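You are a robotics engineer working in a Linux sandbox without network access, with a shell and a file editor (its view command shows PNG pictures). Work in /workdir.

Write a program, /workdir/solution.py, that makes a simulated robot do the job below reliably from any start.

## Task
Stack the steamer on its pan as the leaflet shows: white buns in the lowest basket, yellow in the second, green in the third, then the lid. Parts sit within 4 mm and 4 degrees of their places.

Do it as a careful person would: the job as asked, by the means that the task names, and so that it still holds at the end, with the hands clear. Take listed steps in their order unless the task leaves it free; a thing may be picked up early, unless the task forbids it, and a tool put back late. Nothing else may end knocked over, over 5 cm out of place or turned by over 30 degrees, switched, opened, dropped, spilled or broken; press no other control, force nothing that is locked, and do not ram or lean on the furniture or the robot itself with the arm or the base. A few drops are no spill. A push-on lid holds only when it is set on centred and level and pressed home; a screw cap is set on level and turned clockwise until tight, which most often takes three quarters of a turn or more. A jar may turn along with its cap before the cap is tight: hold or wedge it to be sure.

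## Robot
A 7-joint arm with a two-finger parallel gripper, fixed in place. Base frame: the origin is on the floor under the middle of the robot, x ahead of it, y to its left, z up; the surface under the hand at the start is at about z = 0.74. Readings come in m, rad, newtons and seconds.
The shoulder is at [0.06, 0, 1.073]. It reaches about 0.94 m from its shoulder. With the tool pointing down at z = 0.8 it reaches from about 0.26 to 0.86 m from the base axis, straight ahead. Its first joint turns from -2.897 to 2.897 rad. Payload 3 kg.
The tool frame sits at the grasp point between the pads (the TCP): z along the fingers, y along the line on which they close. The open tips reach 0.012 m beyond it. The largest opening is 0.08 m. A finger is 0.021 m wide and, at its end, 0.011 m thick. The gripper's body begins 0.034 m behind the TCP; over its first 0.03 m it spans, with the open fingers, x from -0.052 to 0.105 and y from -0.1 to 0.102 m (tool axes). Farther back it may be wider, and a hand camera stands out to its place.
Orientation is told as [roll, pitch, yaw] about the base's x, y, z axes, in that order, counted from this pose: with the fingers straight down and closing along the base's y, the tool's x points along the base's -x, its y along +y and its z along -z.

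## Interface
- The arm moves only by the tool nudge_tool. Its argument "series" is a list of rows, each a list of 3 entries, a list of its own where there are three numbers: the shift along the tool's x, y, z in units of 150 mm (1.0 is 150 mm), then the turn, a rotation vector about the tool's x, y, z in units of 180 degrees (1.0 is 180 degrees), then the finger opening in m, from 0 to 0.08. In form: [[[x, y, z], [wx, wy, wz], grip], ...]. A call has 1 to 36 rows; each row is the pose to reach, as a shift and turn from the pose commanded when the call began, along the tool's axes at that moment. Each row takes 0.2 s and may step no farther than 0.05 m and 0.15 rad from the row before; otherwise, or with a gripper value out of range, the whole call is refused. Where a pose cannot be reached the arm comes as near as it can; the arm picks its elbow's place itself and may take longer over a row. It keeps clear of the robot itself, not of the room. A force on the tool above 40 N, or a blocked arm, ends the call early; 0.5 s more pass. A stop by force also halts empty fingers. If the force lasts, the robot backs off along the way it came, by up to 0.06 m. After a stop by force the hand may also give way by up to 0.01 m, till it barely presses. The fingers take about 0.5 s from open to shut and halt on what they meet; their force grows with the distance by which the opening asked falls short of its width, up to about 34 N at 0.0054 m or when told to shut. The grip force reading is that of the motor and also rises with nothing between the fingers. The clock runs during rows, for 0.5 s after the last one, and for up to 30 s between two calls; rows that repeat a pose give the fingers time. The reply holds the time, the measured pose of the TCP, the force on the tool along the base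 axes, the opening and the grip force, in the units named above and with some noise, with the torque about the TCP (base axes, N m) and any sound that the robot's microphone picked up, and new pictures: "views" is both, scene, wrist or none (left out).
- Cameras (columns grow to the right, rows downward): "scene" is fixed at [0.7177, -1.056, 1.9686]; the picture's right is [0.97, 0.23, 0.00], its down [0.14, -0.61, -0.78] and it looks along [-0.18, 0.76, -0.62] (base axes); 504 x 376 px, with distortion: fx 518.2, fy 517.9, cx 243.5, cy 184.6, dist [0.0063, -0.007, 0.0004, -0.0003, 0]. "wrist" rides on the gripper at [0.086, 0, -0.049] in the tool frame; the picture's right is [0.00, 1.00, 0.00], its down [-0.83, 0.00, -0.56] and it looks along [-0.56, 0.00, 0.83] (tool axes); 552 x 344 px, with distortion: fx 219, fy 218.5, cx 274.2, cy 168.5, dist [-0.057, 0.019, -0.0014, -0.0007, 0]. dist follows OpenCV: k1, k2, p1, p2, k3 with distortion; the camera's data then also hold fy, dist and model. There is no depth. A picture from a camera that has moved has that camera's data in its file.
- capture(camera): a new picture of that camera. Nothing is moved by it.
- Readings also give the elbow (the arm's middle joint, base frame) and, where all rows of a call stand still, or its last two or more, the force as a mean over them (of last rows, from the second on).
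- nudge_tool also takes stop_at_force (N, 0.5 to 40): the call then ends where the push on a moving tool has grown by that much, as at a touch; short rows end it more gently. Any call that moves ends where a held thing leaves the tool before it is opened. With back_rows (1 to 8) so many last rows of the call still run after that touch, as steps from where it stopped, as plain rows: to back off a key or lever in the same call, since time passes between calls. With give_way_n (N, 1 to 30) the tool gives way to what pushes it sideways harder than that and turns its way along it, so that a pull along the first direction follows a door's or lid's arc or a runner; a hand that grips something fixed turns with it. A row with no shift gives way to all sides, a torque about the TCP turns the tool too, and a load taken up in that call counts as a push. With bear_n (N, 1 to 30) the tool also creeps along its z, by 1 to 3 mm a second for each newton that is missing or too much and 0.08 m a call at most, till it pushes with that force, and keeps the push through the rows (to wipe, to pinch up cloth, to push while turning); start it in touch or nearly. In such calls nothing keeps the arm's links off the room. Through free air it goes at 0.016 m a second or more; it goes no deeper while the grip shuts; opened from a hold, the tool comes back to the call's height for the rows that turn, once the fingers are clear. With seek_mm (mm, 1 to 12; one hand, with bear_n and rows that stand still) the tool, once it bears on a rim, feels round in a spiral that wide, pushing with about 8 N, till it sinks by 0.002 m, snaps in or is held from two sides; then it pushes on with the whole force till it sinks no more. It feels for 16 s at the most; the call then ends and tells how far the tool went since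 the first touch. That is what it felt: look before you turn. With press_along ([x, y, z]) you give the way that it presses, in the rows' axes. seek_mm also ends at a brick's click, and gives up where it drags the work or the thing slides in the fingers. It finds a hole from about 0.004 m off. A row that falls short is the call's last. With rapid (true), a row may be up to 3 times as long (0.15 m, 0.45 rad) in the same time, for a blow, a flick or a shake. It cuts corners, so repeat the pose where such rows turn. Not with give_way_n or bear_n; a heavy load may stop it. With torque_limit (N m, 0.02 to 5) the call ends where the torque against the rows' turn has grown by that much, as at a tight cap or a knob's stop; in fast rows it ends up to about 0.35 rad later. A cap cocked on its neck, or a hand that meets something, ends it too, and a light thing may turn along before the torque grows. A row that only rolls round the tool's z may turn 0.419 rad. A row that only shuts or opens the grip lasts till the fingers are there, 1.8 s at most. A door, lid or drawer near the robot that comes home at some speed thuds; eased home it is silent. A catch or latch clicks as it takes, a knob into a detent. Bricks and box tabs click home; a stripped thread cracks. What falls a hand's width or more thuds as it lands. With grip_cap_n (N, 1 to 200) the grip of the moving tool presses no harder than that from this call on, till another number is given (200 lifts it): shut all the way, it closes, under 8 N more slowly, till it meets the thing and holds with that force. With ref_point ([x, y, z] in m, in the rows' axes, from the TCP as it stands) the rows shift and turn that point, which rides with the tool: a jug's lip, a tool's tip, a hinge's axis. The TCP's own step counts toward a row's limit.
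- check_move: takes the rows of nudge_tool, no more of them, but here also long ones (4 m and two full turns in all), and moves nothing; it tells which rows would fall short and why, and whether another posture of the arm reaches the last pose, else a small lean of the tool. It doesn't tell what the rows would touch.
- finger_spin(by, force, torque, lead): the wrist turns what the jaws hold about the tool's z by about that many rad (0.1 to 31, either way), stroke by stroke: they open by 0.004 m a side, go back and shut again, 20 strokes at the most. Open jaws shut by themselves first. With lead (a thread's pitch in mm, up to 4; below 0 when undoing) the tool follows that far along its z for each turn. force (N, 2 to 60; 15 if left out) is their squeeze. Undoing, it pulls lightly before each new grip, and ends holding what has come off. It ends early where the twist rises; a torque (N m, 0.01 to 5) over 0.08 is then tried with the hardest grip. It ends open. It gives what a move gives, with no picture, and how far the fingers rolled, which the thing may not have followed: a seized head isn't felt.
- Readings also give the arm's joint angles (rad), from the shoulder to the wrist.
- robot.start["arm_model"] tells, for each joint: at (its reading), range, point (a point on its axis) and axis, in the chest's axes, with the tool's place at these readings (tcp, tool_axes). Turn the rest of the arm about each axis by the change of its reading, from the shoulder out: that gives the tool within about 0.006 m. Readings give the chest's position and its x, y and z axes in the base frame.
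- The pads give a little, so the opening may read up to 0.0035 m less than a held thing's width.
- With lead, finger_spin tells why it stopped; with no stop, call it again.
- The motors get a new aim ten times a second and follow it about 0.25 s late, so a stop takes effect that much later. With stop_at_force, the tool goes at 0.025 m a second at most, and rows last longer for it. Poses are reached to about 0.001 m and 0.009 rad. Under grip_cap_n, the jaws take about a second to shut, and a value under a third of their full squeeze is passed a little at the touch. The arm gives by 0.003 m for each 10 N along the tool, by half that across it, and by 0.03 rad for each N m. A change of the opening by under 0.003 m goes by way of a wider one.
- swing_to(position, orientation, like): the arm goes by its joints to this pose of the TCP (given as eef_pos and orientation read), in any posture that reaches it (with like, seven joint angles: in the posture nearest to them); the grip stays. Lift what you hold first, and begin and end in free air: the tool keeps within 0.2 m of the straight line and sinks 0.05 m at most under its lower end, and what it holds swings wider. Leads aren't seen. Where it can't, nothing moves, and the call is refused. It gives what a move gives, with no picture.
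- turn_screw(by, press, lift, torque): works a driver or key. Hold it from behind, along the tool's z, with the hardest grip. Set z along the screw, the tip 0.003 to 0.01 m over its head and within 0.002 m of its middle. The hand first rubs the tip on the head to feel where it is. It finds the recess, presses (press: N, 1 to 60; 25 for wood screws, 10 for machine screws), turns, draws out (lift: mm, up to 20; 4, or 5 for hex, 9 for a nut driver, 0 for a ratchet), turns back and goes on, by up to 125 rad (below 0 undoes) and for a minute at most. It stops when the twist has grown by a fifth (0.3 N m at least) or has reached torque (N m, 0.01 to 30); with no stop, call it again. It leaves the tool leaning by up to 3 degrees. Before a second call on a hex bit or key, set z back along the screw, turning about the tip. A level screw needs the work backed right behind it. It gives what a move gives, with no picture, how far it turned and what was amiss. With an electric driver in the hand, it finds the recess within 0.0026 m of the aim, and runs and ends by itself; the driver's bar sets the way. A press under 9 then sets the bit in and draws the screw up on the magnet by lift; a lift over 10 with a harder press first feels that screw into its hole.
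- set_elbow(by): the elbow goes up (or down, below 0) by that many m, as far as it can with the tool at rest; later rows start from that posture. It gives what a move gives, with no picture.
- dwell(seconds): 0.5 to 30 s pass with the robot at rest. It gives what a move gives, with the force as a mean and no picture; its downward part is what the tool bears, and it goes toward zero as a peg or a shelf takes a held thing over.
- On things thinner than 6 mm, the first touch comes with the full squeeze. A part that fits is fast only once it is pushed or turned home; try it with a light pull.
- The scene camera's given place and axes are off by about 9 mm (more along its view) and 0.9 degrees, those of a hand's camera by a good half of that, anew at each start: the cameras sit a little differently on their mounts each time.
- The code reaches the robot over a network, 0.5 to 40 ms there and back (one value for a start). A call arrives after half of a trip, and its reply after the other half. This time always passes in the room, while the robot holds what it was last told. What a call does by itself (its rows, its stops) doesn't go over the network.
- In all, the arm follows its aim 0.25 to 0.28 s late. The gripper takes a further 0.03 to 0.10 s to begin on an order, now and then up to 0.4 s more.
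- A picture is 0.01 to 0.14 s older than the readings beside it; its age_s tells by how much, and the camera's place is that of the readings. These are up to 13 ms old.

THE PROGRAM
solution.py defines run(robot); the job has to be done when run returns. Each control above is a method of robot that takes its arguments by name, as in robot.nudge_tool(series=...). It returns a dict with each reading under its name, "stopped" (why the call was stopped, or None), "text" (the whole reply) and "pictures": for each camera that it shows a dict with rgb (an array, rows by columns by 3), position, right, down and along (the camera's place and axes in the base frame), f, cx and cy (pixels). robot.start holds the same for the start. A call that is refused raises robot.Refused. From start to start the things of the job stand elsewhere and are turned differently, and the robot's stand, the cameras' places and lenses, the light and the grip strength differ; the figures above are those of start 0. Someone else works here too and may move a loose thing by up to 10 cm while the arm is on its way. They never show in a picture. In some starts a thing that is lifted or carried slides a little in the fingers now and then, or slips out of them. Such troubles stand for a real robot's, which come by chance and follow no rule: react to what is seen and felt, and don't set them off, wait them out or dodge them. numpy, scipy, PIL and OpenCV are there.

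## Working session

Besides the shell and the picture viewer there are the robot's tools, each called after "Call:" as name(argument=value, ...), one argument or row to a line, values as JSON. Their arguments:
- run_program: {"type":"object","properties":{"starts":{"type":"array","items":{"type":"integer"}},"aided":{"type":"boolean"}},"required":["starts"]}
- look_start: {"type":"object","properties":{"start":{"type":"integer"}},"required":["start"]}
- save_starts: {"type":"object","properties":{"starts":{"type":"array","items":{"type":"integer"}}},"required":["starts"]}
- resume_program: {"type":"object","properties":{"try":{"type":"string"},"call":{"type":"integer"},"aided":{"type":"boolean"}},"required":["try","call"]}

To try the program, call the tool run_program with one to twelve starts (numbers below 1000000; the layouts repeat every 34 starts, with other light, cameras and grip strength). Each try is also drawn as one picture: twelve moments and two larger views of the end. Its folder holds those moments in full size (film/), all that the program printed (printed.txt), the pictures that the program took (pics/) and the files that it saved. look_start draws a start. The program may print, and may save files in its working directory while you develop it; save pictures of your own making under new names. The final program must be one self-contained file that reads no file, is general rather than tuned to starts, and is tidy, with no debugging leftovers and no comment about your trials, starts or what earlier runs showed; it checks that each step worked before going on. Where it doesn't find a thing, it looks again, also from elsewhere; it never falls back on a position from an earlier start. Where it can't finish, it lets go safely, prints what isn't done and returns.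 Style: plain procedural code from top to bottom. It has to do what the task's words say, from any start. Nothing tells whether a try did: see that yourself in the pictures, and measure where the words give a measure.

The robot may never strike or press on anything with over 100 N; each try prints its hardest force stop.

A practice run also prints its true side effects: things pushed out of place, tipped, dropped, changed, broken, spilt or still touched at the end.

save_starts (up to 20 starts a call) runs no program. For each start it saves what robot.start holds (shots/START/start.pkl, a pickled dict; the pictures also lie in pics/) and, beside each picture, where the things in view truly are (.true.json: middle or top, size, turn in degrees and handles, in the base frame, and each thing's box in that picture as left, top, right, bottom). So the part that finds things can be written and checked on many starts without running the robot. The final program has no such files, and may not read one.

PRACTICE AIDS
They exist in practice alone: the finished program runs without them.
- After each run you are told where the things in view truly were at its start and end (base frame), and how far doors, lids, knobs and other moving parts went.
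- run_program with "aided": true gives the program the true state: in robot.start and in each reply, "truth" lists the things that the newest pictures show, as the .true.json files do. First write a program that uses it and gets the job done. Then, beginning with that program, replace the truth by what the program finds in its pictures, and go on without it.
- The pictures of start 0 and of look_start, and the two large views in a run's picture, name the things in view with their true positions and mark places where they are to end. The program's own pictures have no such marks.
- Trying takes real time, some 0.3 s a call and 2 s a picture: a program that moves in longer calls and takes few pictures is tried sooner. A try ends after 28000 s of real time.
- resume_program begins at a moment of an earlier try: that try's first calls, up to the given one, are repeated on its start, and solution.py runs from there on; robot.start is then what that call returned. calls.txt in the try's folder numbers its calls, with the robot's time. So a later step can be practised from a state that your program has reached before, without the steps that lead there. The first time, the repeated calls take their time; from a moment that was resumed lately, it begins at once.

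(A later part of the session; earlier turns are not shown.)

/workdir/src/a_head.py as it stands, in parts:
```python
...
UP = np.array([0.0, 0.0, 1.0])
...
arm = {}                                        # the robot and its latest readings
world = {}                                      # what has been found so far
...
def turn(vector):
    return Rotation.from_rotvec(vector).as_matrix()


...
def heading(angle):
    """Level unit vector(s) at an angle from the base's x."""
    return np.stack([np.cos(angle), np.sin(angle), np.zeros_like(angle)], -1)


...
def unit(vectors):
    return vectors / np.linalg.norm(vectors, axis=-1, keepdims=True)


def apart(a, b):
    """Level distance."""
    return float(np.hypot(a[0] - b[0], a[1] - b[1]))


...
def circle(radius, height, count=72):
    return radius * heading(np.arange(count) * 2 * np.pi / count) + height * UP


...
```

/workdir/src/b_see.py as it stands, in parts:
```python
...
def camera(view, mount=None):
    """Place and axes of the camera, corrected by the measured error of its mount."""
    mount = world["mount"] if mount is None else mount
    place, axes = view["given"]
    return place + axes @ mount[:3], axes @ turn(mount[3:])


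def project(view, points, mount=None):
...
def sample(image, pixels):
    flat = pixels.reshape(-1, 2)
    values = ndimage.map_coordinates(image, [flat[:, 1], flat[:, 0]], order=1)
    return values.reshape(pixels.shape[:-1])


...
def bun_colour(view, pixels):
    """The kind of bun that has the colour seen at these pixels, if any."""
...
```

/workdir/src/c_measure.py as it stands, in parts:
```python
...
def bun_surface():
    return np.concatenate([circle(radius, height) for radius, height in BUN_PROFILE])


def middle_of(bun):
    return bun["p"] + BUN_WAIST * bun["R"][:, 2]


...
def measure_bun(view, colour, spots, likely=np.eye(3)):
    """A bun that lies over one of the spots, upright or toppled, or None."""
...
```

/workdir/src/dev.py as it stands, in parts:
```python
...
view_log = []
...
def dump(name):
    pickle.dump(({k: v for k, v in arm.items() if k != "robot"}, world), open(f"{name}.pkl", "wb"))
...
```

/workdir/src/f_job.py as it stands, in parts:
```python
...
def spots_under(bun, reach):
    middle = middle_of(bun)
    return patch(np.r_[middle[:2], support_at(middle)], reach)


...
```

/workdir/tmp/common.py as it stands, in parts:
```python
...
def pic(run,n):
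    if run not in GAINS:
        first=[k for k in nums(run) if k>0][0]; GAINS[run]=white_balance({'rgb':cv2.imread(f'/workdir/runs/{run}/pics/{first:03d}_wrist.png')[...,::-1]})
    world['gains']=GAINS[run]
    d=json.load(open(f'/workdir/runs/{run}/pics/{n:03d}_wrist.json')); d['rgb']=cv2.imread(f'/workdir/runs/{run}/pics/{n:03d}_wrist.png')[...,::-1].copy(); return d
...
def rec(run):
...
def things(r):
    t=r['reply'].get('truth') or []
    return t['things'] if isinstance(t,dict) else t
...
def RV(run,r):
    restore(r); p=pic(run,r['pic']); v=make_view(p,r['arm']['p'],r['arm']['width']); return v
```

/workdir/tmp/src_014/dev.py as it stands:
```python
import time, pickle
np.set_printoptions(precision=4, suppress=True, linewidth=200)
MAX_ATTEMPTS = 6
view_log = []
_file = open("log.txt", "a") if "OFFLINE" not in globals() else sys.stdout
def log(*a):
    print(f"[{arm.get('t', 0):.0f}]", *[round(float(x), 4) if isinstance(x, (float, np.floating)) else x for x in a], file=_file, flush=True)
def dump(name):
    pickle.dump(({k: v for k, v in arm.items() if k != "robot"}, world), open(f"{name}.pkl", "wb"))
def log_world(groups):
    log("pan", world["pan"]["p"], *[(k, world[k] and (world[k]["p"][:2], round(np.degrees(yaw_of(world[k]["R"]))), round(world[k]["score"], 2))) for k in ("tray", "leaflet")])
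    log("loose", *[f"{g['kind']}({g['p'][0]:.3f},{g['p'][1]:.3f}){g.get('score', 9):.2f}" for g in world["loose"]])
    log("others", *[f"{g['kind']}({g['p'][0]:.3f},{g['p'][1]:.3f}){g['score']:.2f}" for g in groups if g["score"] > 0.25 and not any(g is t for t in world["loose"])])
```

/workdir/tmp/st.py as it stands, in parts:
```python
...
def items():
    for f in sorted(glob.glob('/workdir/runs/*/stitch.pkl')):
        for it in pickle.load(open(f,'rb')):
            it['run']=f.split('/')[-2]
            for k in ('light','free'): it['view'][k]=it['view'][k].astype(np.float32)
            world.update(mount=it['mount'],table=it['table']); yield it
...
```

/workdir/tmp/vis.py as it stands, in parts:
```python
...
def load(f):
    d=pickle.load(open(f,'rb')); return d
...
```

View /workdir/tmp/a.png

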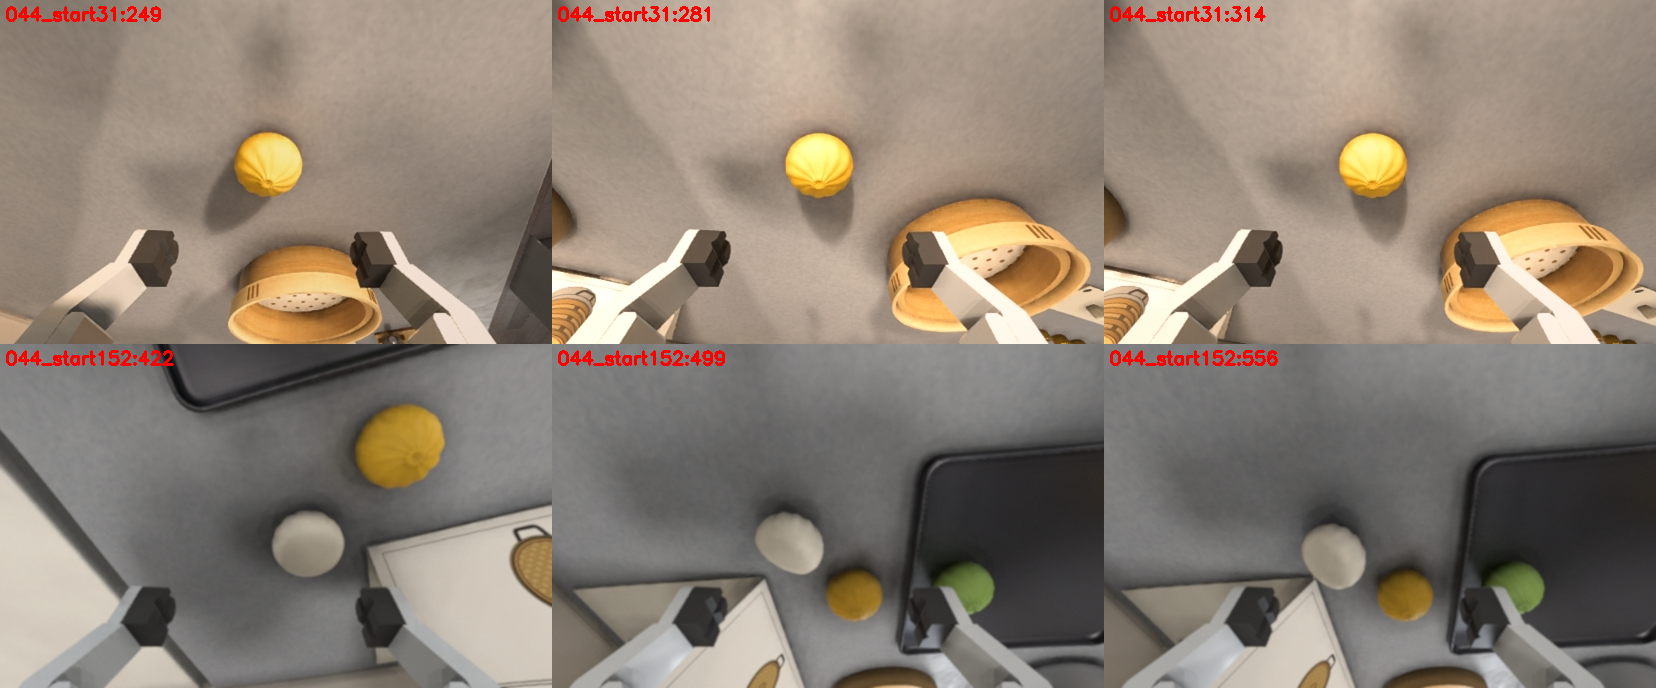

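```bash
cd /workdir && cat > tmp/c1.py <<'EOF'
exec(open('/workdir/tmp/common.py').read())
run='044_start31'; R=rec(run)
for n in (249,281,191):
    r=[r for r in R if r['n']==n][0]; v=RV(run,r)
    t=min([t for t in world['loose'] if t['kind']=='yellow'],key=lambda t:apart(t['p'],arm['p']))
    px=project(v,middle_of(t)+circle(0.011,0,16))
    raw=pic(run,r['pic'])['rgb']
    print(world['gains'], [raw[int(y),int(x)].tolist() for x,y in px[::2]])
    print('red',sample(v['red'],px).round(2),'\nyellow',sample(v['yellow'],px).round(2),'\nglare',sample(v['glare'],px).round(1), bun_colour(v,px))
    view_log.clear(); b=measure_bun(v,'yellow',spots_under(t,.018),t['R']); print(view_log)
EOF
python3 tmp/c1.py 2>&1 | cut -c1-220 | head -30
```

```text
[0.9043 1.     1.1119] [[248, 216, 102], [222, 159, 30], [254, 213, 95], [245, 223, 121], [247, 223, 123], [246, 226, 140], [246, 223, 126], [247, 223, 118]]
red [0.07 0.17 0.23 0.2  0.16 0.07 0.02 0.06 0.04 0.01 0.01 0.01 0.02 0.02 0.03 0.1 ] 
yellow [0.66 0.97 1.46 1.26 0.77 0.63 0.51 0.58 0.52 0.43 0.39 0.38 0.46 0.47 0.52 0.81] 
glare [0.4 0.1 0.  0.  0.8 0.3 0.3 0.4 0.3 0.2 0.2 0.3 0.2 0.3 0.3 0.2] None
[(0.0, 0.41, 0.0, 0, 0, 0.0, 0, 0)]
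[0.9043 1.     1.1119] [[255, 244, 115], [255, 246, 120], [255, 240, 106], [248, 201, 58], [255, 245, 119], [253, 251, 141], [255, 255, 164], [252, 245, 125]]
red [ 0.06  0.09  0.04  0.05  0.08  0.14  0.15  0.15  0.04  0.01  0.01  0.   -0.    0.    0.    0.01] 
yellow [0.76 0.88 0.71 0.73 0.82 1.15 1.16 1.02 0.71 0.56 0.57 0.43 0.43 0.47 0.63 0.59] 
glare [1.  0.9 1.  1.  1.  0.3 0.3 0.8 1.  1.  1.  1.  1.  1.  0.8 1. ] None
[(0.0, 0.42, 0.0, 0, 0, 0.0, 0, 0)]
[0.9043 1.     1.1119] [[220, 158, 40], [172, 123, 27], [150, 104, 25], [159, 109, 21], [205, 145, 27], [222, 156, 31], [235, 165, 35], [228, 162, 36]]
red [0.22 0.21 0.23 0.25 0.26 0.26 0.26 0.26 0.24 0.24 0.25 0.25 0.24 0.27 0.24 0.22] 
yellow [1.2  1.18 1.27 1.28 1.2  1.26 1.37 1.46 1.39 1.35 1.43 1.34 1.3  1.32 1.32 1.25] 
glare [0.  0.  0.  0.  0.  0.  0.  0.  0.  0.  0.  0.  0.  0.4 0.  0. ] yellow
[(1.0, 0.44)]
```

```bash
cd /workdir && cat > tmp/c2.py <<'EOF'
exec(open('/workdir/tmp/common.py').read())
run='044_start152'; R=rec(run); last=None
for r in R:
    if r['n']<150: continue
    ws=[(np.round(t['centre'],3).tolist(),t.get('tilt',0),t['yaw']) for t in things(r) if t['name']=='white bun' and (t['centre'][0]>.5 and r['n']>350 or r['n']<360 and t['centre'][0]<.2 and t['centre'][2]>.8)]
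    if ws and ws!=last: print(r['n'],r['name'],r['by'][1:3],ws); last=ws
EOF
python3 tmp/c2.py 2>&1 | cut -c1-200 | head -70;  grep "aside\|seen\|TROUBLE" runs/044_start152/log.txt | awk -F'[][]' '$2>940' | cut -c1-150
```

```text
154 swing_to ['swing', 'travel'] [([0.151, 0.444, 0.829], 152, 10.0)]
155 capture ['command', 'swing'] [([0.151, 0.445, 0.829], 152, 11.0)]
156 capture ['command', 'swing'] [([0.151, 0.445, 0.829], 152, 12.0)]
157 nudge_tool ['glide', 'rise'] [([0.15, 0.446, 0.829], 152, 14.0)]
192 nudge_tool ['glide', 'creep'] [([0.149, 0.446, 0.829], 152, 14.0)]
194 dwell ['photo', 'grip'] [([0.148, 0.446, 0.829], 151, 14.0)]
197 nudge_tool ['glide', 'rise'] [([0.149, 0.446, 0.829], 151, 15.0)]
224 swing_to ['swing', 'travel'] [([0.154, 0.443, 0.893], 0, 137.0), ([0.149, 0.446, 0.829], 151, 15.0)]
225 nudge_tool ['glide', 'creep'] [([0.154, 0.444, 0.874], 0, 137.0), ([0.149, 0.446, 0.829], 151, 15.0)]
226 nudge_tool ['glide', 'creep'] [([0.154, 0.442, 0.867], 1, 137.0), ([0.149, 0.447, 0.829], 151, 16.0)]
229 nudge_tool ['glide', 'creep'] [([0.155, 0.443, 0.868], 1, 137.0), ([0.149, 0.447, 0.829], 151, 16.0)]
231 capture ['command', 'glide'] [([0.155, 0.443, 0.867], 1, 137.0), ([0.149, 0.447, 0.829], 151, 16.0)]
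232 nudge_tool ['glide', 'rise'] [([0.153, 0.442, 0.918], 1, 137.0), ([0.149, 0.447, 0.829], 151, 16.0)]
233 swing_to ['swing', 'travel'] [([0.154, 0.443, 0.894], 1, 137.0), ([0.149, 0.447, 0.829], 151, 16.0)]
234 nudge_tool ['glide', 'creep'] [([0.155, 0.442, 0.873], 1, 137.0), ([0.149, 0.447, 0.829], 151, 16.0)]
235 nudge_tool ['glide', 'creep'] [([0.155, 0.443, 0.867], 1, 137.0), ([0.149, 0.447, 0.829], 151, 16.0)]
236 capture ['command', 'glide'] [([0.154, 0.442, 0.868], 1, 137.0), ([0.149, 0.447, 0.829], 151, 15.0)]
238 nudge_tool ['glide', 'creep'] [([0.155, 0.443, 0.868], 1, 137.0), ([0.149, 0.447, 0.829], 151, 16.0)]
241 nudge_tool ['glide', 'rise'] [([0.154, 0.442, 0.917], 1, 137.0), ([0.149, 0.447, 0.829], 151, 15.0)]
242 swing_to ['swing', 'travel'] [([0.154, 0.443, 0.917], 1, 137.0), ([0.149, 0.447, 0.829], 151, 15.0)]
243 swing_to ['swing', 'travel'] [([0.058, 0.567, 0.917], 1, 141.0), ([0.149, 0.447, 0.829], 151, 15.0)]
244 swing_to ['swing', 'travel'] [([0.058, 0.566, 0.821], 1, 141.0), ([0.149, 0.447, 0.829], 151, 15.0)]
245 nudge_tool ['glide', 'creep'] [([0.057, 0.566, 0.802], 1, 141.0), ([0.149, 0.447, 0.829], 151, 15.0)]
246 nudge_tool ['glide', 'creep'] [([0.149, 0.447, 0.829], 151, 15.0)]
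289 nudge_tool ['glide', 'rise'] [([0.058, 0.569, 0.825], 0, 141.0), ([0.149, 0.447, 0.829], 151, 15.0)]
290 swing_to ['swing', 'travel'] [([0.058, 0.569, 0.933], 0, 141.0), ([0.149, 0.447, 0.829], 151, 15.0)]
291 swing_to ['swing', 'travel'] [([0.154, 0.443, 0.934], 0, -143.0), ([0.149, 0.447, 0.829], 151, 15.0)]
292 swing_to ['swing', 'travel'] [([0.155, 0.443, 0.893], 0, -143.0), ([0.149, 0.447, 0.829], 151, 15.0)]
293 nudge_tool ['glide', 'creep'] [([0.154, 0.442, 0.874], 0, -143.0), ([0.149, 0.447, 0.829], 151, 15.0)]
294 nudge_tool ['glide', 'creep'] [([0.154, 0.443, 0.868], 0, -144.0), ([0.149, 0.447, 0.829], 151, 16.0)]
295 capture ['command', 'glide'] [([0.154, 0.443, 0.868], 0, -144.0), ([0.149, 0.447, 0.829], 151, 15.0)]
297 nudge_tool ['glide', 'creep'] [([0.154, 0.444, 0.868], 0, -143.0), ([0.149, 0.447, 0.829], 151, 15.0)]
298 capture ['command', 'glide'] [([0.154, 0.443, 0.868], 0, -143.0), ([0.149, 0.447, 0.829], 151, 15.0)]
300 nudge_tool ['glide', 'rise'] [([0.153, 0.442, 0.918], 0, -143.0), ([0.149, 0.447, 0.829], 151, 15.0)]
301 swing_to ['swing', 'travel'] [([0.154, 0.443, 0.893], 0, -143.0), ([0.149, 0.447, 0.829], 151, 15.0)]
302 nudge_tool ['glide', 'creep'] [([0.154, 0.443, 0.875], 0, -143.0), ([0.149, 0.447, 0.829], 151, 15.0)]
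303 nudge_tool ['glide', 'creep'] [([0.154, 0.442, 0.868], 0, -143.0), ([0.149, 0.447, 0.829], 151, 15.0)]
306 nudge_tool ['glide', 'creep'] [([0.155, 0.443, 0.868], 0, -143.0), ([0.149, 0.447, 0.829], 151, 15.0)]
309 nudge_tool ['glide', 'rise'] [([0.154, 0.442, 0.917], 0, -143.0), ([0.149, 0.447, 0.829], 151, 15.0)]
311 swing_to ['swing', 'travel'] [([0.058, 0.567, 0.918], 1, -139.0), ([0.149, 0.447, 0.829], 151, 15.0)]
312 swing_to ['swing', 'travel'] [([0.059, 0.567, 0.821], 1, -139.0), ([0.149, 0.447, 0.829], 151, 15.0)]
313 nudge_tool ['glide', 'creep'] [([0.149, 0.447, 0.829], 151, 15.0)]
356 nudge_tool ['glide', 'rise'] [([0.15, 0.447, 0.848], 151, 15.0)]
357 nudge_tool ['glide', 'rise'] [([0.149, 0.447, 0.899], 151, 15.0)]
359 swing_to ['swing', 'travel'] [([0.622, 0.417, 0.897], 94, 165.0)]
360 swing_to ['swing', 'travel'] [([0.622, 0.416, 0.828], 94, 164.0)]
361 nudge_tool ['glide', 'creep'] [([0.622, 0.417, 0.808], 94, 164.0)]
362 nudge_tool ['glide', 'creep'] [([0.622, 0.416, 0.776], 94, 164.0)]
363 nudge_tool ['glide', 'creep'] [([0.622, 0.417, 0.765], 94, 164.0)]
364 nudge_tool ['glide', 'put'] [([0.623, 0.416, 0.763], 94, 164.0)]
365 nudge_tool ['set_grip', 'release'] [([0.626, 0.448, 0.756], 176, 56.0)]
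366 nudge_tool ['glide', 'rise'] [([0.626, 0.447, 0.756], 180, 56.0)]
461 nudge_tool ['glide', 'rise'] [([0.626, 0.448, 0.776], 180, 56.0)]
462 nudge_tool ['glide', 'rise'] [([0.626, 0.447, 0.826], 180, 56.0)]
463 swing_to ['swing', 'travel'] [([0.621, 0.418, 0.825], 140, 104.0)]
464 nudge_tool ['glide', 'creep'] [([0.622, 0.419, 0.804], 140, 104.0)]
465 nudge_tool ['glide', 'creep'] [([0.621, 0.419, 0.772], 140, 104.0)]
466 nudge_tool ['glide', 'creep'] [([0.621, 0.418, 0.763], 140, 104.0)]
467 nudge_tool ['glide', 'put'] [([0.621, 0.418, 0.758], 140, 104.0)]
468 nudge_tool ['set_grip', 'release'] [([0.62, 0.429, 0.756], 180, 102.0)]
486 nudge_tool ['glide', 'rise'] [([0.62, 0.429, 0.776], 180, 102.0)]
487 nudge_tool ['glide', 'rise'] [([0.619, 0.431, 0.825], 180, 102.0)]
488 swing_to ['swing', 'travel'] [([0.621, 0.416, 0.827], 100, -77.0)]
489 nudge_tool ['glide', 'creep'] [([0.621, 0.414, 0.807], 100, -78.0)]
490 nudge_tool ['glide', 'creep'] [([0.622, 0.416, 0.775], 100, -77.0)]
491 nudge_tool ['glide', 'creep'] [([0.621, 0.416, 0.765], 100, -77.0)]
492 nudge_tool ['glide', 'put'] [([0.621, 0.416, 0.763], 100, -77.0)]
493 nudge_tool ['set_grip', 'release'] [([0.622, 0.441, 0.756], 152, 6.0)]
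497 swing_to ['swing', 'travel'] [([0.623, 0.441, 0.756], 152, 6.0)]
500 nudge_tool ['glide', 'rise'] [([0.623, 0.442, 0.756], 152, 6.0)]
[946] #556 TROUBLE the white bun is not where it was
[1001] #588 seen white [0.2151 0.4593 0.8122] moved [0.0005 0.0014 0.    ] [(0.83, 0.34)]
[1039] #612 seen white [0.6245 0.4615 0.7703] moved [-0.0003  0.0059  0.0305] [(0.51, 0.07, 1.0, 152, -120)]
[1051] #617 seen white [0.626  0.4608 0.7703] moved [ 0.0015 -0.0007  0.    ] [(0.54, 0.0, 0.83, 152, -135)]
[1057] #620 seen white [0.6261 0.4608 0.7703] moved [0.0002 0.     0.    ] [(0.92, 0.0)]
[1068] #627 aside 9.3883 [0.6292 0.4048 0.7625] 83.2028
[1097] #640 TROUBLE the white bun is not where it was
[1147] #670 seen white [0.598  0.4185 0.7703] moved [ 0.0009 -0.0051  0.0305] [(0.38, 0.1, 0.79, 152, 135)]
[1152] #673 seen white [0.5942 0.4227 0.7708] moved [-0.0038  0.0042  0.0005] [(0.74, 0.0, 0.94, 180, 0)]
[1163] #679 seen white [0.5944 0.4221 0.7708] moved [ 0.0002 -0.0007  0.    ] [(1.0, 0.0)]
[1174] #686 aside 10.9776 [0.6208 0.401  0.7654] 99.7846
[1205] #699 TROUBLE the white bun is not where it was
[1258] #730 seen white [0.6229 0.4573 0.7703] moved [-0.0018  0.005   0.0305] [(0.42, 0.12, 1.0, 152, -105)]
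[1270] #737 seen white [0.6228 0.4577 0.7703] moved [-0.0001  0.0004  0.    ] [(0.99, 0.0)]
[1281] #744 aside 9.6735 [0.6208 0.4009 0.7625] 83.4784
[1314] #756 TROUBLE the white bun is not where it was
[1369] #788 seen white [0.5902 0.4674 0.7642] moved [-0.0095  0.0086  0.0244] [(0.38, 0.09, 0.78, 93, -75)]
[1379] #794 seen white [0.6023 0.45   0.7642] moved [ 0.0121 -0.0174  0.    ] [(0.36, 0.0, 0.81, 93, 135)]
[1385] #797 seen white [0.5944 0.4578 0.7708] moved [-0.0079  0.0078  0.0066] [(0.71, 0.0, 0.85, 180, 0)]
[1390] #800 seen white [0.5868 0.4654 0.7686] moved [-0.0076  0.0076 -0.0022] [(0.68, 0.0, 0.76, 93, 135, 0.89, 122, -45)]
[1390] #800 TROUBLE the white bun is not where it was
```

```bash
cd /workdir && cat tmp/exp4.py; cat tmp/exp6.py; python3 - <<'EOF'
exec(open('/workdir/tmp/common.py').read())
S=bun_surface()
for zc in (0.0125,0.0135,0.0145):
    print(zc,[(a,round(-1000*((S-zc*UP)@turn([0,np.radians(a),0])[2]).min(),1)) for a in range(30,181,10)])
EOF
```

```text
def load_state(run, n):
    f = open(f"/workdir/runs/{run}/record.pkl", "rb")
    while True:
        r = pickle.load(f)
        if r["n"] == n:
            arm.update(r["arm"]); world.update(r["world"]); return

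def true_bun():
    T = arm["truth"]["things"] if isinstance(arm["truth"], dict) else arm["truth"]
    t = min((t for t in T if t["name"].endswith("bun")), key=lambda t: apart(t["centre"], arm["p"]))
    return np.r_[t["centre"][:2], world["table"]], t.get("tilt", 0)

def topple(yaw):
    home = np.array([0.02, 0.6, world["table"]])
    for _ in range(6):
        glide(np.r_[arm["p"][:2], world["table"] + 0.12], arm["aim"][1]); travel(home + 0.12 * UP, tool_axes(yaw)); photo()
        p, tilt = true_bun()
        print("lies", p, tilt)
        if tilt > 140: return
        axes = tool_axes(yaw, 0.7 if tilt < 50 else 0.0); place = p + (0.011 if tilt < 50 else 0.02) * UP - axes @ [-0.006, 0, 0.007]
        arm["grip"] = 0.062
        glide(place + 0.06 * UP, axes); creep(place, axes, 0.005, 4)
        set_grip(0, cap=15)
        glide(home + 0.12 * UP, axes, 0.008)
        glide(home + 0.12 * UP, tool_axes(yaw, -0.3))
        glide(home + 0.11 * UP + [0.04, 0, 0], tool_axes(yaw, -1.35))
        set_grip(0.08)
        glide(home + 0.14 * UP, tool_axes(yaw, -1.35))
        glide(home + 0.14 * UP, tool_axes(yaw, 0))

def RESUME():
    load_state("026_start46", 105)
    world.update(gains=np.ones(3, np.float32), blocked=[]); arm["n"] = 0
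    take_reading(arm["robot"].start)
    topple(np.radians(10))
    return len(world["stack"]) + len(world["laid"]), 1, False

_loose = loose
def loose(kind):
    things = _loose(kind)
    if kind == "white":
        if world["laid"] and len(world["laid"]) > LAID0[0]: world["stalls"] = 99; raise Trouble("test over")
        return sorted(things, key=lambda t: (not in_stack(t), t["p"][0]))[:1]
    return things
LAID0 = [0]


def load_state(run, n):
    f = open(f"/workdir/runs/{run}/record.pkl", "rb")
    while True:
        r = pickle.load(f)
        if r["n"] == n:
            arm.update(r["arm"]); world.update(r["world"]); return

def RESUME():
    load_state("040_start160", 96)
    view = photo()
    basket = min(loose("basket"), key=lambda thing: apart(thing["p"], world["pan"]["p"]))
    T = arm["truth"]["things"] if isinstance(arm["truth"], dict) else arm["truth"]
    t = min((t for t in T if "basket" in t["name"]), key=lambda t: apart(t["centre"], basket["p"]))
    small = {k: (v.astype(np.float16) if k in ("light", "free") else v) for k, v in view.items() if k in ("tool", "given", "lens", "dist", "light", "free")}
    pickle.dump([dict(view=small, pose=(basket["p"], basket["R"]), truth=t, mount=world["mount"], roll=None, table=world["table"])], open("stitch.pkl", "wb"))
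    print(t, np.degrees(yaw_of(read_stitches(view, basket["p"], basket["R"]))))
    world["stalls"] = 99
    return 0, 0, True
0.0125 [(30, np.float64(19.9)), (40, np.float64(21.7)), (50, np.float64(22.9)), (60, np.float64(23.6)), (70, np.float64(24.2)), (80, np.float64(24.3)), (90, np.float64(23.9)), (100, np.float64(23.5)), (110, np.float64(23.0)), (120, np.float64(22.4)), (130, np.float64(21.5)), (140, np.float64(20.5)), (150, np.float64(19.7)), (160, np.float64(19.2)), (170, np.float64(18.9)), (180, np.float64(18.5))]
0.0135 [(30, np.float64(20.7)), (40, np.float64(22.5)), (50, np.float64(23.6)), (60, np.float64(24.1)), (70, np.float64(24.5)), (80, np.float64(24.5)), (90, np.float64(23.9)), (100, np.float64(23.3)), (110, np.float64(22.6)), (120, np.float64(21.9)), (130, np.float64(20.8)), (140, np.float64(19.7)), (150, np.float64(18.9)), (160, np.float64(18.3)), (170, np.float64(17.9)), (180, np.float64(17.5))]
0.0145 [(30, np.float64(21.6)), (40, np.float64(23.3)), (50, np.float64(24.2)), (60, np.float64(24.6)), (70, np.float64(24.8)), (80, np.float64(24.6)), (90, np.float64(23.9)), (100, np.float64(23.1)), (110, np.float64(22.3)), (120, np.float64(21.4)), (130, np.float64(20.2)), (140, np.float64(19.0)), (150, np.float64(18.0)), (160, np.float64(17.3)), (170, np.float64(16.9)), (180, np.float64(16.5))]
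```

```bash
cd /workdir && grep "inspect" runs/044_start152/log.txt | awk -F'[][]' '$2>260 && $2<700' | cut -c1-220; python3 - <<'EOF'
exec(open('/workdir/tmp/common.py').read())
R=rec('044_start152')
print([r['n'] for r in R if r['name']=='capture' and 'inspect_buns' in r['by']])
EOF
```

```text
[271] #161 inspect white [0.2231 0.4628 0.8122] 0.0086 [(0.53, 0.54), (0.56, 0.13, 0.9, 152, 0), (0.26, 0.12, 0.51, 93, -45, 0.57, 65, 135)]
[271] #161 inspect white [0.1429 0.4461 0.8427] 0.0118 [(0.53, 0.54), (0.56, 0.13, 0.9, 152, 0), (0.26, 0.12, 0.51, 93, -45, 0.57, 65, 135)]
[343] #209 inspect white [0.2162 0.4602 0.8122] 0.0013 [(0.82, 0.37), (0.39, 0.14, 0.68, 152, -15, 0.71, 65, -15)]
[408] #256 inspect white [0.2147 0.4602 0.8122] 0.0002 [(0.65, 0.53), (0.29, 0.1, 0.71, 152, 0, 0.72, 65, -15)]
[502] #324 inspect white [0.2164 0.4593 0.8122] 0.0017 [(0.5, 0.47), (0.47, 0.09, 0.97, 152, 0), (0.33, 0.16, 0.56, 93, 15, 0.49, 122, 0)]
[502] #324 inspect white [0.1412 0.4473 0.8427] 0.0138 [(0.5, 0.47), (0.47, 0.09, 0.97, 152, 0), (0.33, 0.16, 0.56, 93, 15, 0.49, 122, 0)]
[628] #394 inspect white [0.1551 0.4418 0.8122] 0.0013 [(0.85, 0.34), (0.56, 0.51), (0.42, 0.13, 0.42, 0, 0, 0.49, 122, -135)]
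[628] #394 inspect white [0.216  0.4577 0.8122] 0.0027 [(0.85, 0.34), (0.56, 0.51), (0.42, 0.13, 0.42, 0, 0, 0.49, 122, -135)]
[672] #419 inspect white [0.1554 0.4415 0.8122] 0.0018 [(0.83, 0.49), (0.81, 0.5)]
[672] #419 inspect white [0.2151 0.4591 0.8122] 0.0011 [(0.83, 0.49), (0.81, 0.5)]
[694] #427 inspect white [0.2147 0.4592 0.8122] 0.001 [(0.97, 0.42), (0.76, 0.48), (0.24, 0.13, 0.39, 93, 105, 0.38, 122, -90)]
[694] #427 inspect white [0.1557 0.4418 0.8122] 0.0017 [(0.97, 0.42), (0.76, 0.48), (0.24, 0.13, 0.39, 93, 105, 0.38, 122, -90)]
[105, 120, 161, 209, 256, 324, 394, 419, 427, 505, 562, 607, 645, 705, 762]
```

```bash
cd /workdir && cat > tmp/c3.py <<'EOF'
exec(open('/workdir/tmp/common.py').read())
from multiprocessing import Pool
def one(run):
    out=[]; R=rec(run)
    for r in R:
        if r['name']!='capture' or r.get('cam')!='wrist' or not r['world']['mount'].any() or 'photo' not in r['by']: continue
        v=RV(run,r); raw=pic(run,r['pic'])['rgb'].astype(np.float32); v['top']=raw.max(axis=2)
        eye=camera(v)[0]; T=things(r)
        for t in T:
            c=np.array(t['centre']); d=np.linalg.norm(c-eye)
            if t['name'].endswith('bun') and c[2]<.77 and not t.get('tilt'): cs=[(t['name'].split()[0],c-0.005*UP)]
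            elif 'lid' in t['name'] and c[2]<.77: cs=[('tan',c+.04*heading(a)) for a in (0,2,4)]
            else: continue
            for k,c in cs:
                if unit(eye-c)[2]<.65 or apart(c,world['pan']['p'])<.25 and len(world['stack']) and d>.2 and k!='tan': continue
                px=np.array([project(v,c+circle(rr,0,16)) for rr in (.006,.011,.016)])
                if sample(v['free'],px).min()<.99: continue
                out.append((run,r['n'],k,d,bun_colour(v,px[1]),np.stack([sample(v[n],px) for n in ('red','yellow','top')],-1)))
    return out
runs=sorted(d.split('/')[-1] for d in glob.glob('runs/04[34]*'))
with Pool(4) as p: D=sum(p.map(one,runs),[])
pickle.dump(D,open('tmp/col.pkl','wb'))
import collections
print(collections.Counter((k,c) for _,_,k,d,c,_ in D))
EOF
nproc; time python3 tmp/c3.py 2>&1 | tail -3 | cut -c1-600
cat > tmp/c4.py <<'EOF'
import pickle,numpy as np,cv2
D=pickle.load(open('tmp/col.pkl','rb'))
im=np.full((520,1500,3),255,np.uint8); col={'white':(0,0,0),'yellow':(0,190,220),'green':(0,160,0),'tan':(200,0,200)}
for j,(lo,hi) in enumerate(((0,200),(200,238),(238,256))):
    for r in (-.4,-.2,0,.2,.4): x=int(j*500+250+r*500); cv2.line(im,(x,0),(x,520),(220,220,220)); cv2.putText(im,str(r),(x,515),0,.4,(0,0,0))
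    for y in (0,.28,.72,1,1.5): Y=int(450-y*240); cv2.line(im,(0,Y),(1500,Y),(220,220,220)); cv2.putText(im,str(y),(0,Y),0,.4,(0,0,0))
for run,n,k,d,c,F in D:
    F=F.reshape(-1,3)[::5]
    for r,y,t in F:
        j=0 if t<200 else 1 if t<238 else 2
        cv2.circle(im,(int(j*500+250+np.clip(r,-.49,.49)*500),int(450-y*240)),1,col[k],-1)
cv2.imwrite('tmp/a.png',im)
EOF
python3 tmp/c4.py
```

```text
2
Counter({('tan', None): 1465, ('green', 'green'): 462, ('yellow', 'yellow'): 380, ('white', 'white'): 124, ('yellow', None): 61, ('tan', 'white'): 3, ('green', None): 3, ('tan', 'green'): 2, ('white', None): 1})
real	0m51.174s
user	1m30.250s
sys	0m4.872s
```

View /workdir/tmp/a.png

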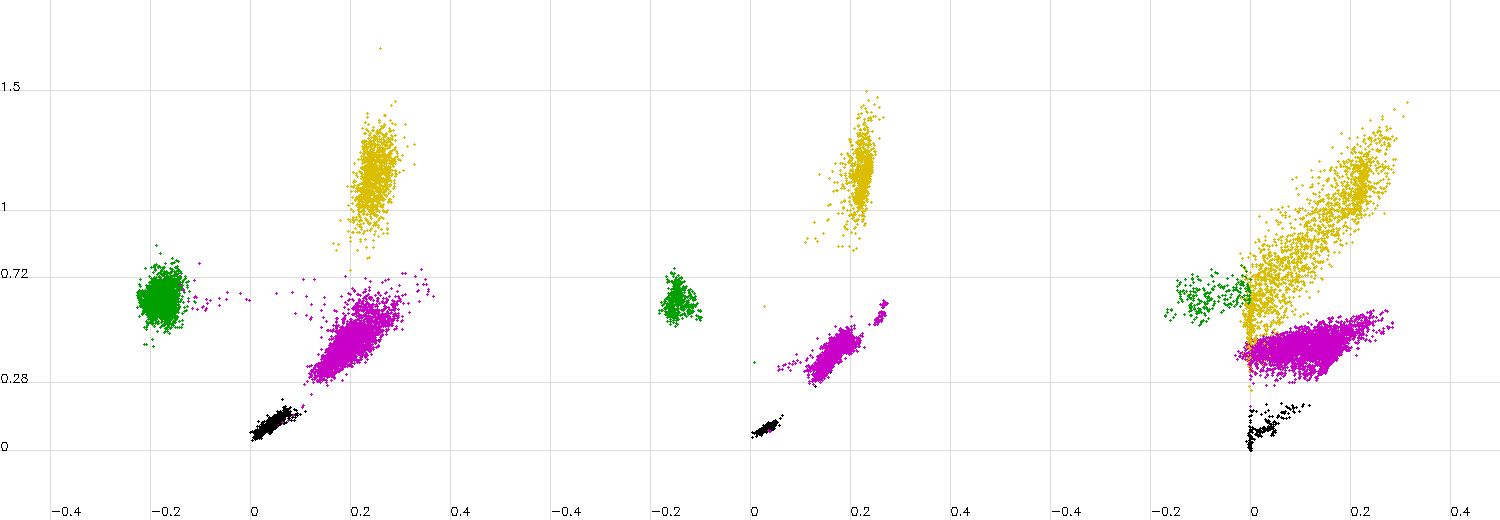

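```bash
cd /workdir && cat > tmp/c5.py <<'EOF'
import pickle,numpy as np,collections
D=pickle.load(open('tmp/col.pkl','rb'))
for name,sel in (('ring',slice(1,2)),('two',slice(1,3)),('all',slice(0,3))):
  for q in (75,85):
    S=collections.defaultdict(list)
    for run,n,k,d,c,F in D:
        r,y,t=F[sel].reshape(-1,3).T
        S[k].append((np.median(y),np.percentile(r,100-q),np.percentile(r,q),np.percentile(y-r,q)))
    print(name,q)
    for k,v in S.items():
        v=np.array(v); print('  ',k.ljust(6),*[f"{nm} "+'/'.join(f'{x:.2f}' for x in np.percentile(v[:,i],[0,1,99,100]))+' |' for i,nm in enumerate(('y50','rlo','rhi','y-r'))])
EOF
python3 tmp/c5.py | cut -c1-200
```

```text
ring 75
   tan    y50 0.08/0.33/0.58/0.69 | rlo -0.16/-0.00/0.26/0.31 | rhi 0.00/0.03/0.28/0.34 | y-r 0.04/0.20/0.44/0.86 |
   white  y50 0.00/0.02/0.17/0.35 | rlo -0.00/-0.00/0.08/0.14 | rhi -0.00/0.00/0.09/0.21 | y-r 0.01/0.03/0.13/0.18 |
   green  y50 0.56/0.57/0.71/0.74 | rlo -0.22/-0.22/-0.12/-0.04 | rhi -0.21/-0.20/-0.01/-0.00 | y-r 0.70/0.72/0.88/0.91 |
   yellow y50 0.35/0.51/1.27/1.30 | rlo -0.00/-0.00/0.28/0.29 | rhi 0.00/0.02/0.29/0.31 | y-r 0.52/0.60/1.08/1.11 |
ring 85
   tan    y50 0.08/0.33/0.58/0.69 | rlo -0.17/-0.01/0.25/0.31 | rhi 0.00/0.04/0.28/0.35 | y-r 0.04/0.20/0.46/0.87 |
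   white  y50 0.00/0.02/0.17/0.35 | rlo -0.01/-0.00/0.08/0.14 | rhi -0.00/0.00/0.10/0.22 | y-r 0.01/0.03/0.14/0.20 |
   green  y50 0.56/0.57/0.71/0.74 | rlo -0.22/-0.22/-0.12/-0.05 | rhi -0.21/-0.20/-0.00/-0.00 | y-r 0.71/0.74/0.90/0.93 |
   yellow y50 0.35/0.51/1.27/1.30 | rlo -0.01/-0.01/0.28/0.28 | rhi 0.00/0.03/0.29/0.32 | y-r 0.54/0.63/1.09/1.18 |
two 75
   tan    y50 0.08/0.33/0.58/0.68 | rlo -0.17/-0.00/0.26/0.31 | rhi 0.00/0.03/0.28/0.34 | y-r 0.04/0.20/0.44/0.86 |
   white  y50 0.00/0.03/0.16/0.35 | rlo -0.00/-0.00/0.08/0.14 | rhi 0.00/0.00/0.10/0.20 | y-r 0.01/0.04/0.12/0.19 |
   green  y50 0.57/0.59/0.71/0.74 | rlo -0.22/-0.22/-0.13/-0.07 | rhi -0.21/-0.20/-0.03/-0.00 | y-r 0.75/0.77/0.90/0.90 |
   yellow y50 0.40/0.57/1.30/1.33 | rlo -0.00/-0.00/0.28/0.29 | rhi 0.00/0.05/0.29/0.32 | y-r 0.55/0.66/1.09/1.12 |
two 85
   tan    y50 0.08/0.33/0.58/0.68 | rlo -0.17/-0.01/0.26/0.30 | rhi 0.01/0.05/0.28/0.35 | y-r 0.05/0.21/0.47/0.87 |
   white  y50 0.00/0.03/0.16/0.35 | rlo -0.01/-0.00/0.08/0.13 | rhi 0.00/0.01/0.10/0.22 | y-r 0.03/0.05/0.14/0.20 |
   green  y50 0.57/0.59/0.71/0.74 | rlo -0.23/-0.22/-0.13/-0.11 | rhi -0.21/-0.20/-0.01/-0.00 | y-r 0.77/0.78/0.91/0.93 |
   yellow y50 0.40/0.57/1.30/1.33 | rlo -0.01/-0.00/0.28/0.28 | rhi 0.00/0.07/0.29/0.33 | y-r 0.60/0.73/1.12/1.16 |
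all 75
   tan    y50 0.08/0.33/0.58/0.69 | rlo -0.16/-0.00/0.26/0.31 | rhi 0.00/0.03/0.28/0.34 | y-r 0.04/0.20/0.44/0.86 |
   white  y50 0.00/0.02/0.17/0.36 | rlo -0.00/-0.00/0.08/0.14 | rhi 0.00/0.00/0.09/0.20 | y-r 0.01/0.04/0.14/0.19 |
   green  y50 0.57/0.57/0.71/0.73 | rlo -0.22/-0.22/-0.12/-0.05 | rhi -0.21/-0.20/-0.01/-0.00 | y-r 0.74/0.75/0.89/0.91 |
   yellow y50 0.35/0.50/1.27/1.32 | rlo -0.00/-0.00/0.28/0.29 | rhi 0.00/0.02/0.29/0.31 | y-r 0.49/0.60/1.08/1.13 |
all 85
   tan    y50 0.08/0.33/0.58/0.69 | rlo -0.17/-0.01/0.25/0.30 | rhi 0.01/0.04/0.28/0.35 | y-r 0.05/0.21/0.45/0.87 |
   white  y50 0.00/0.02/0.17/0.36 | rlo -0.00/-0.00/0.08/0.14 | rhi 0.00/0.00/0.10/0.21 | y-r 0.01/0.05/0.15/0.20 |
   green  y50 0.57/0.57/0.71/0.73 | rlo -0.23/-0.22/-0.13/-0.07 | rhi -0.21/-0.20/-0.00/-0.00 | y-r 0.75/0.77/0.90/0.93 |
   yellow y50 0.35/0.50/1.27/1.32 | rlo -0.01/-0.00/0.27/0.28 | rhi 0.00/0.05/0.29/0.32 | y-r 0.56/0.68/1.10/1.16 |
```

```bash
cd /workdir && python3 - <<'EOF'
import cv2,numpy as np,glob
ims=[cv2.resize(cv2.imread(glob.glob(f'shots/{s}/pics/*scene.png')[0]),(403,301)) for s in (0,1,2,3,5,7,12,16,19,27,29,31)]
cv2.imwrite('tmp/a.png',np.vstack([np.hstack(ims[i:i+4]) for i in (0,4,8)]))
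EOF
```

```text
(no output)
```

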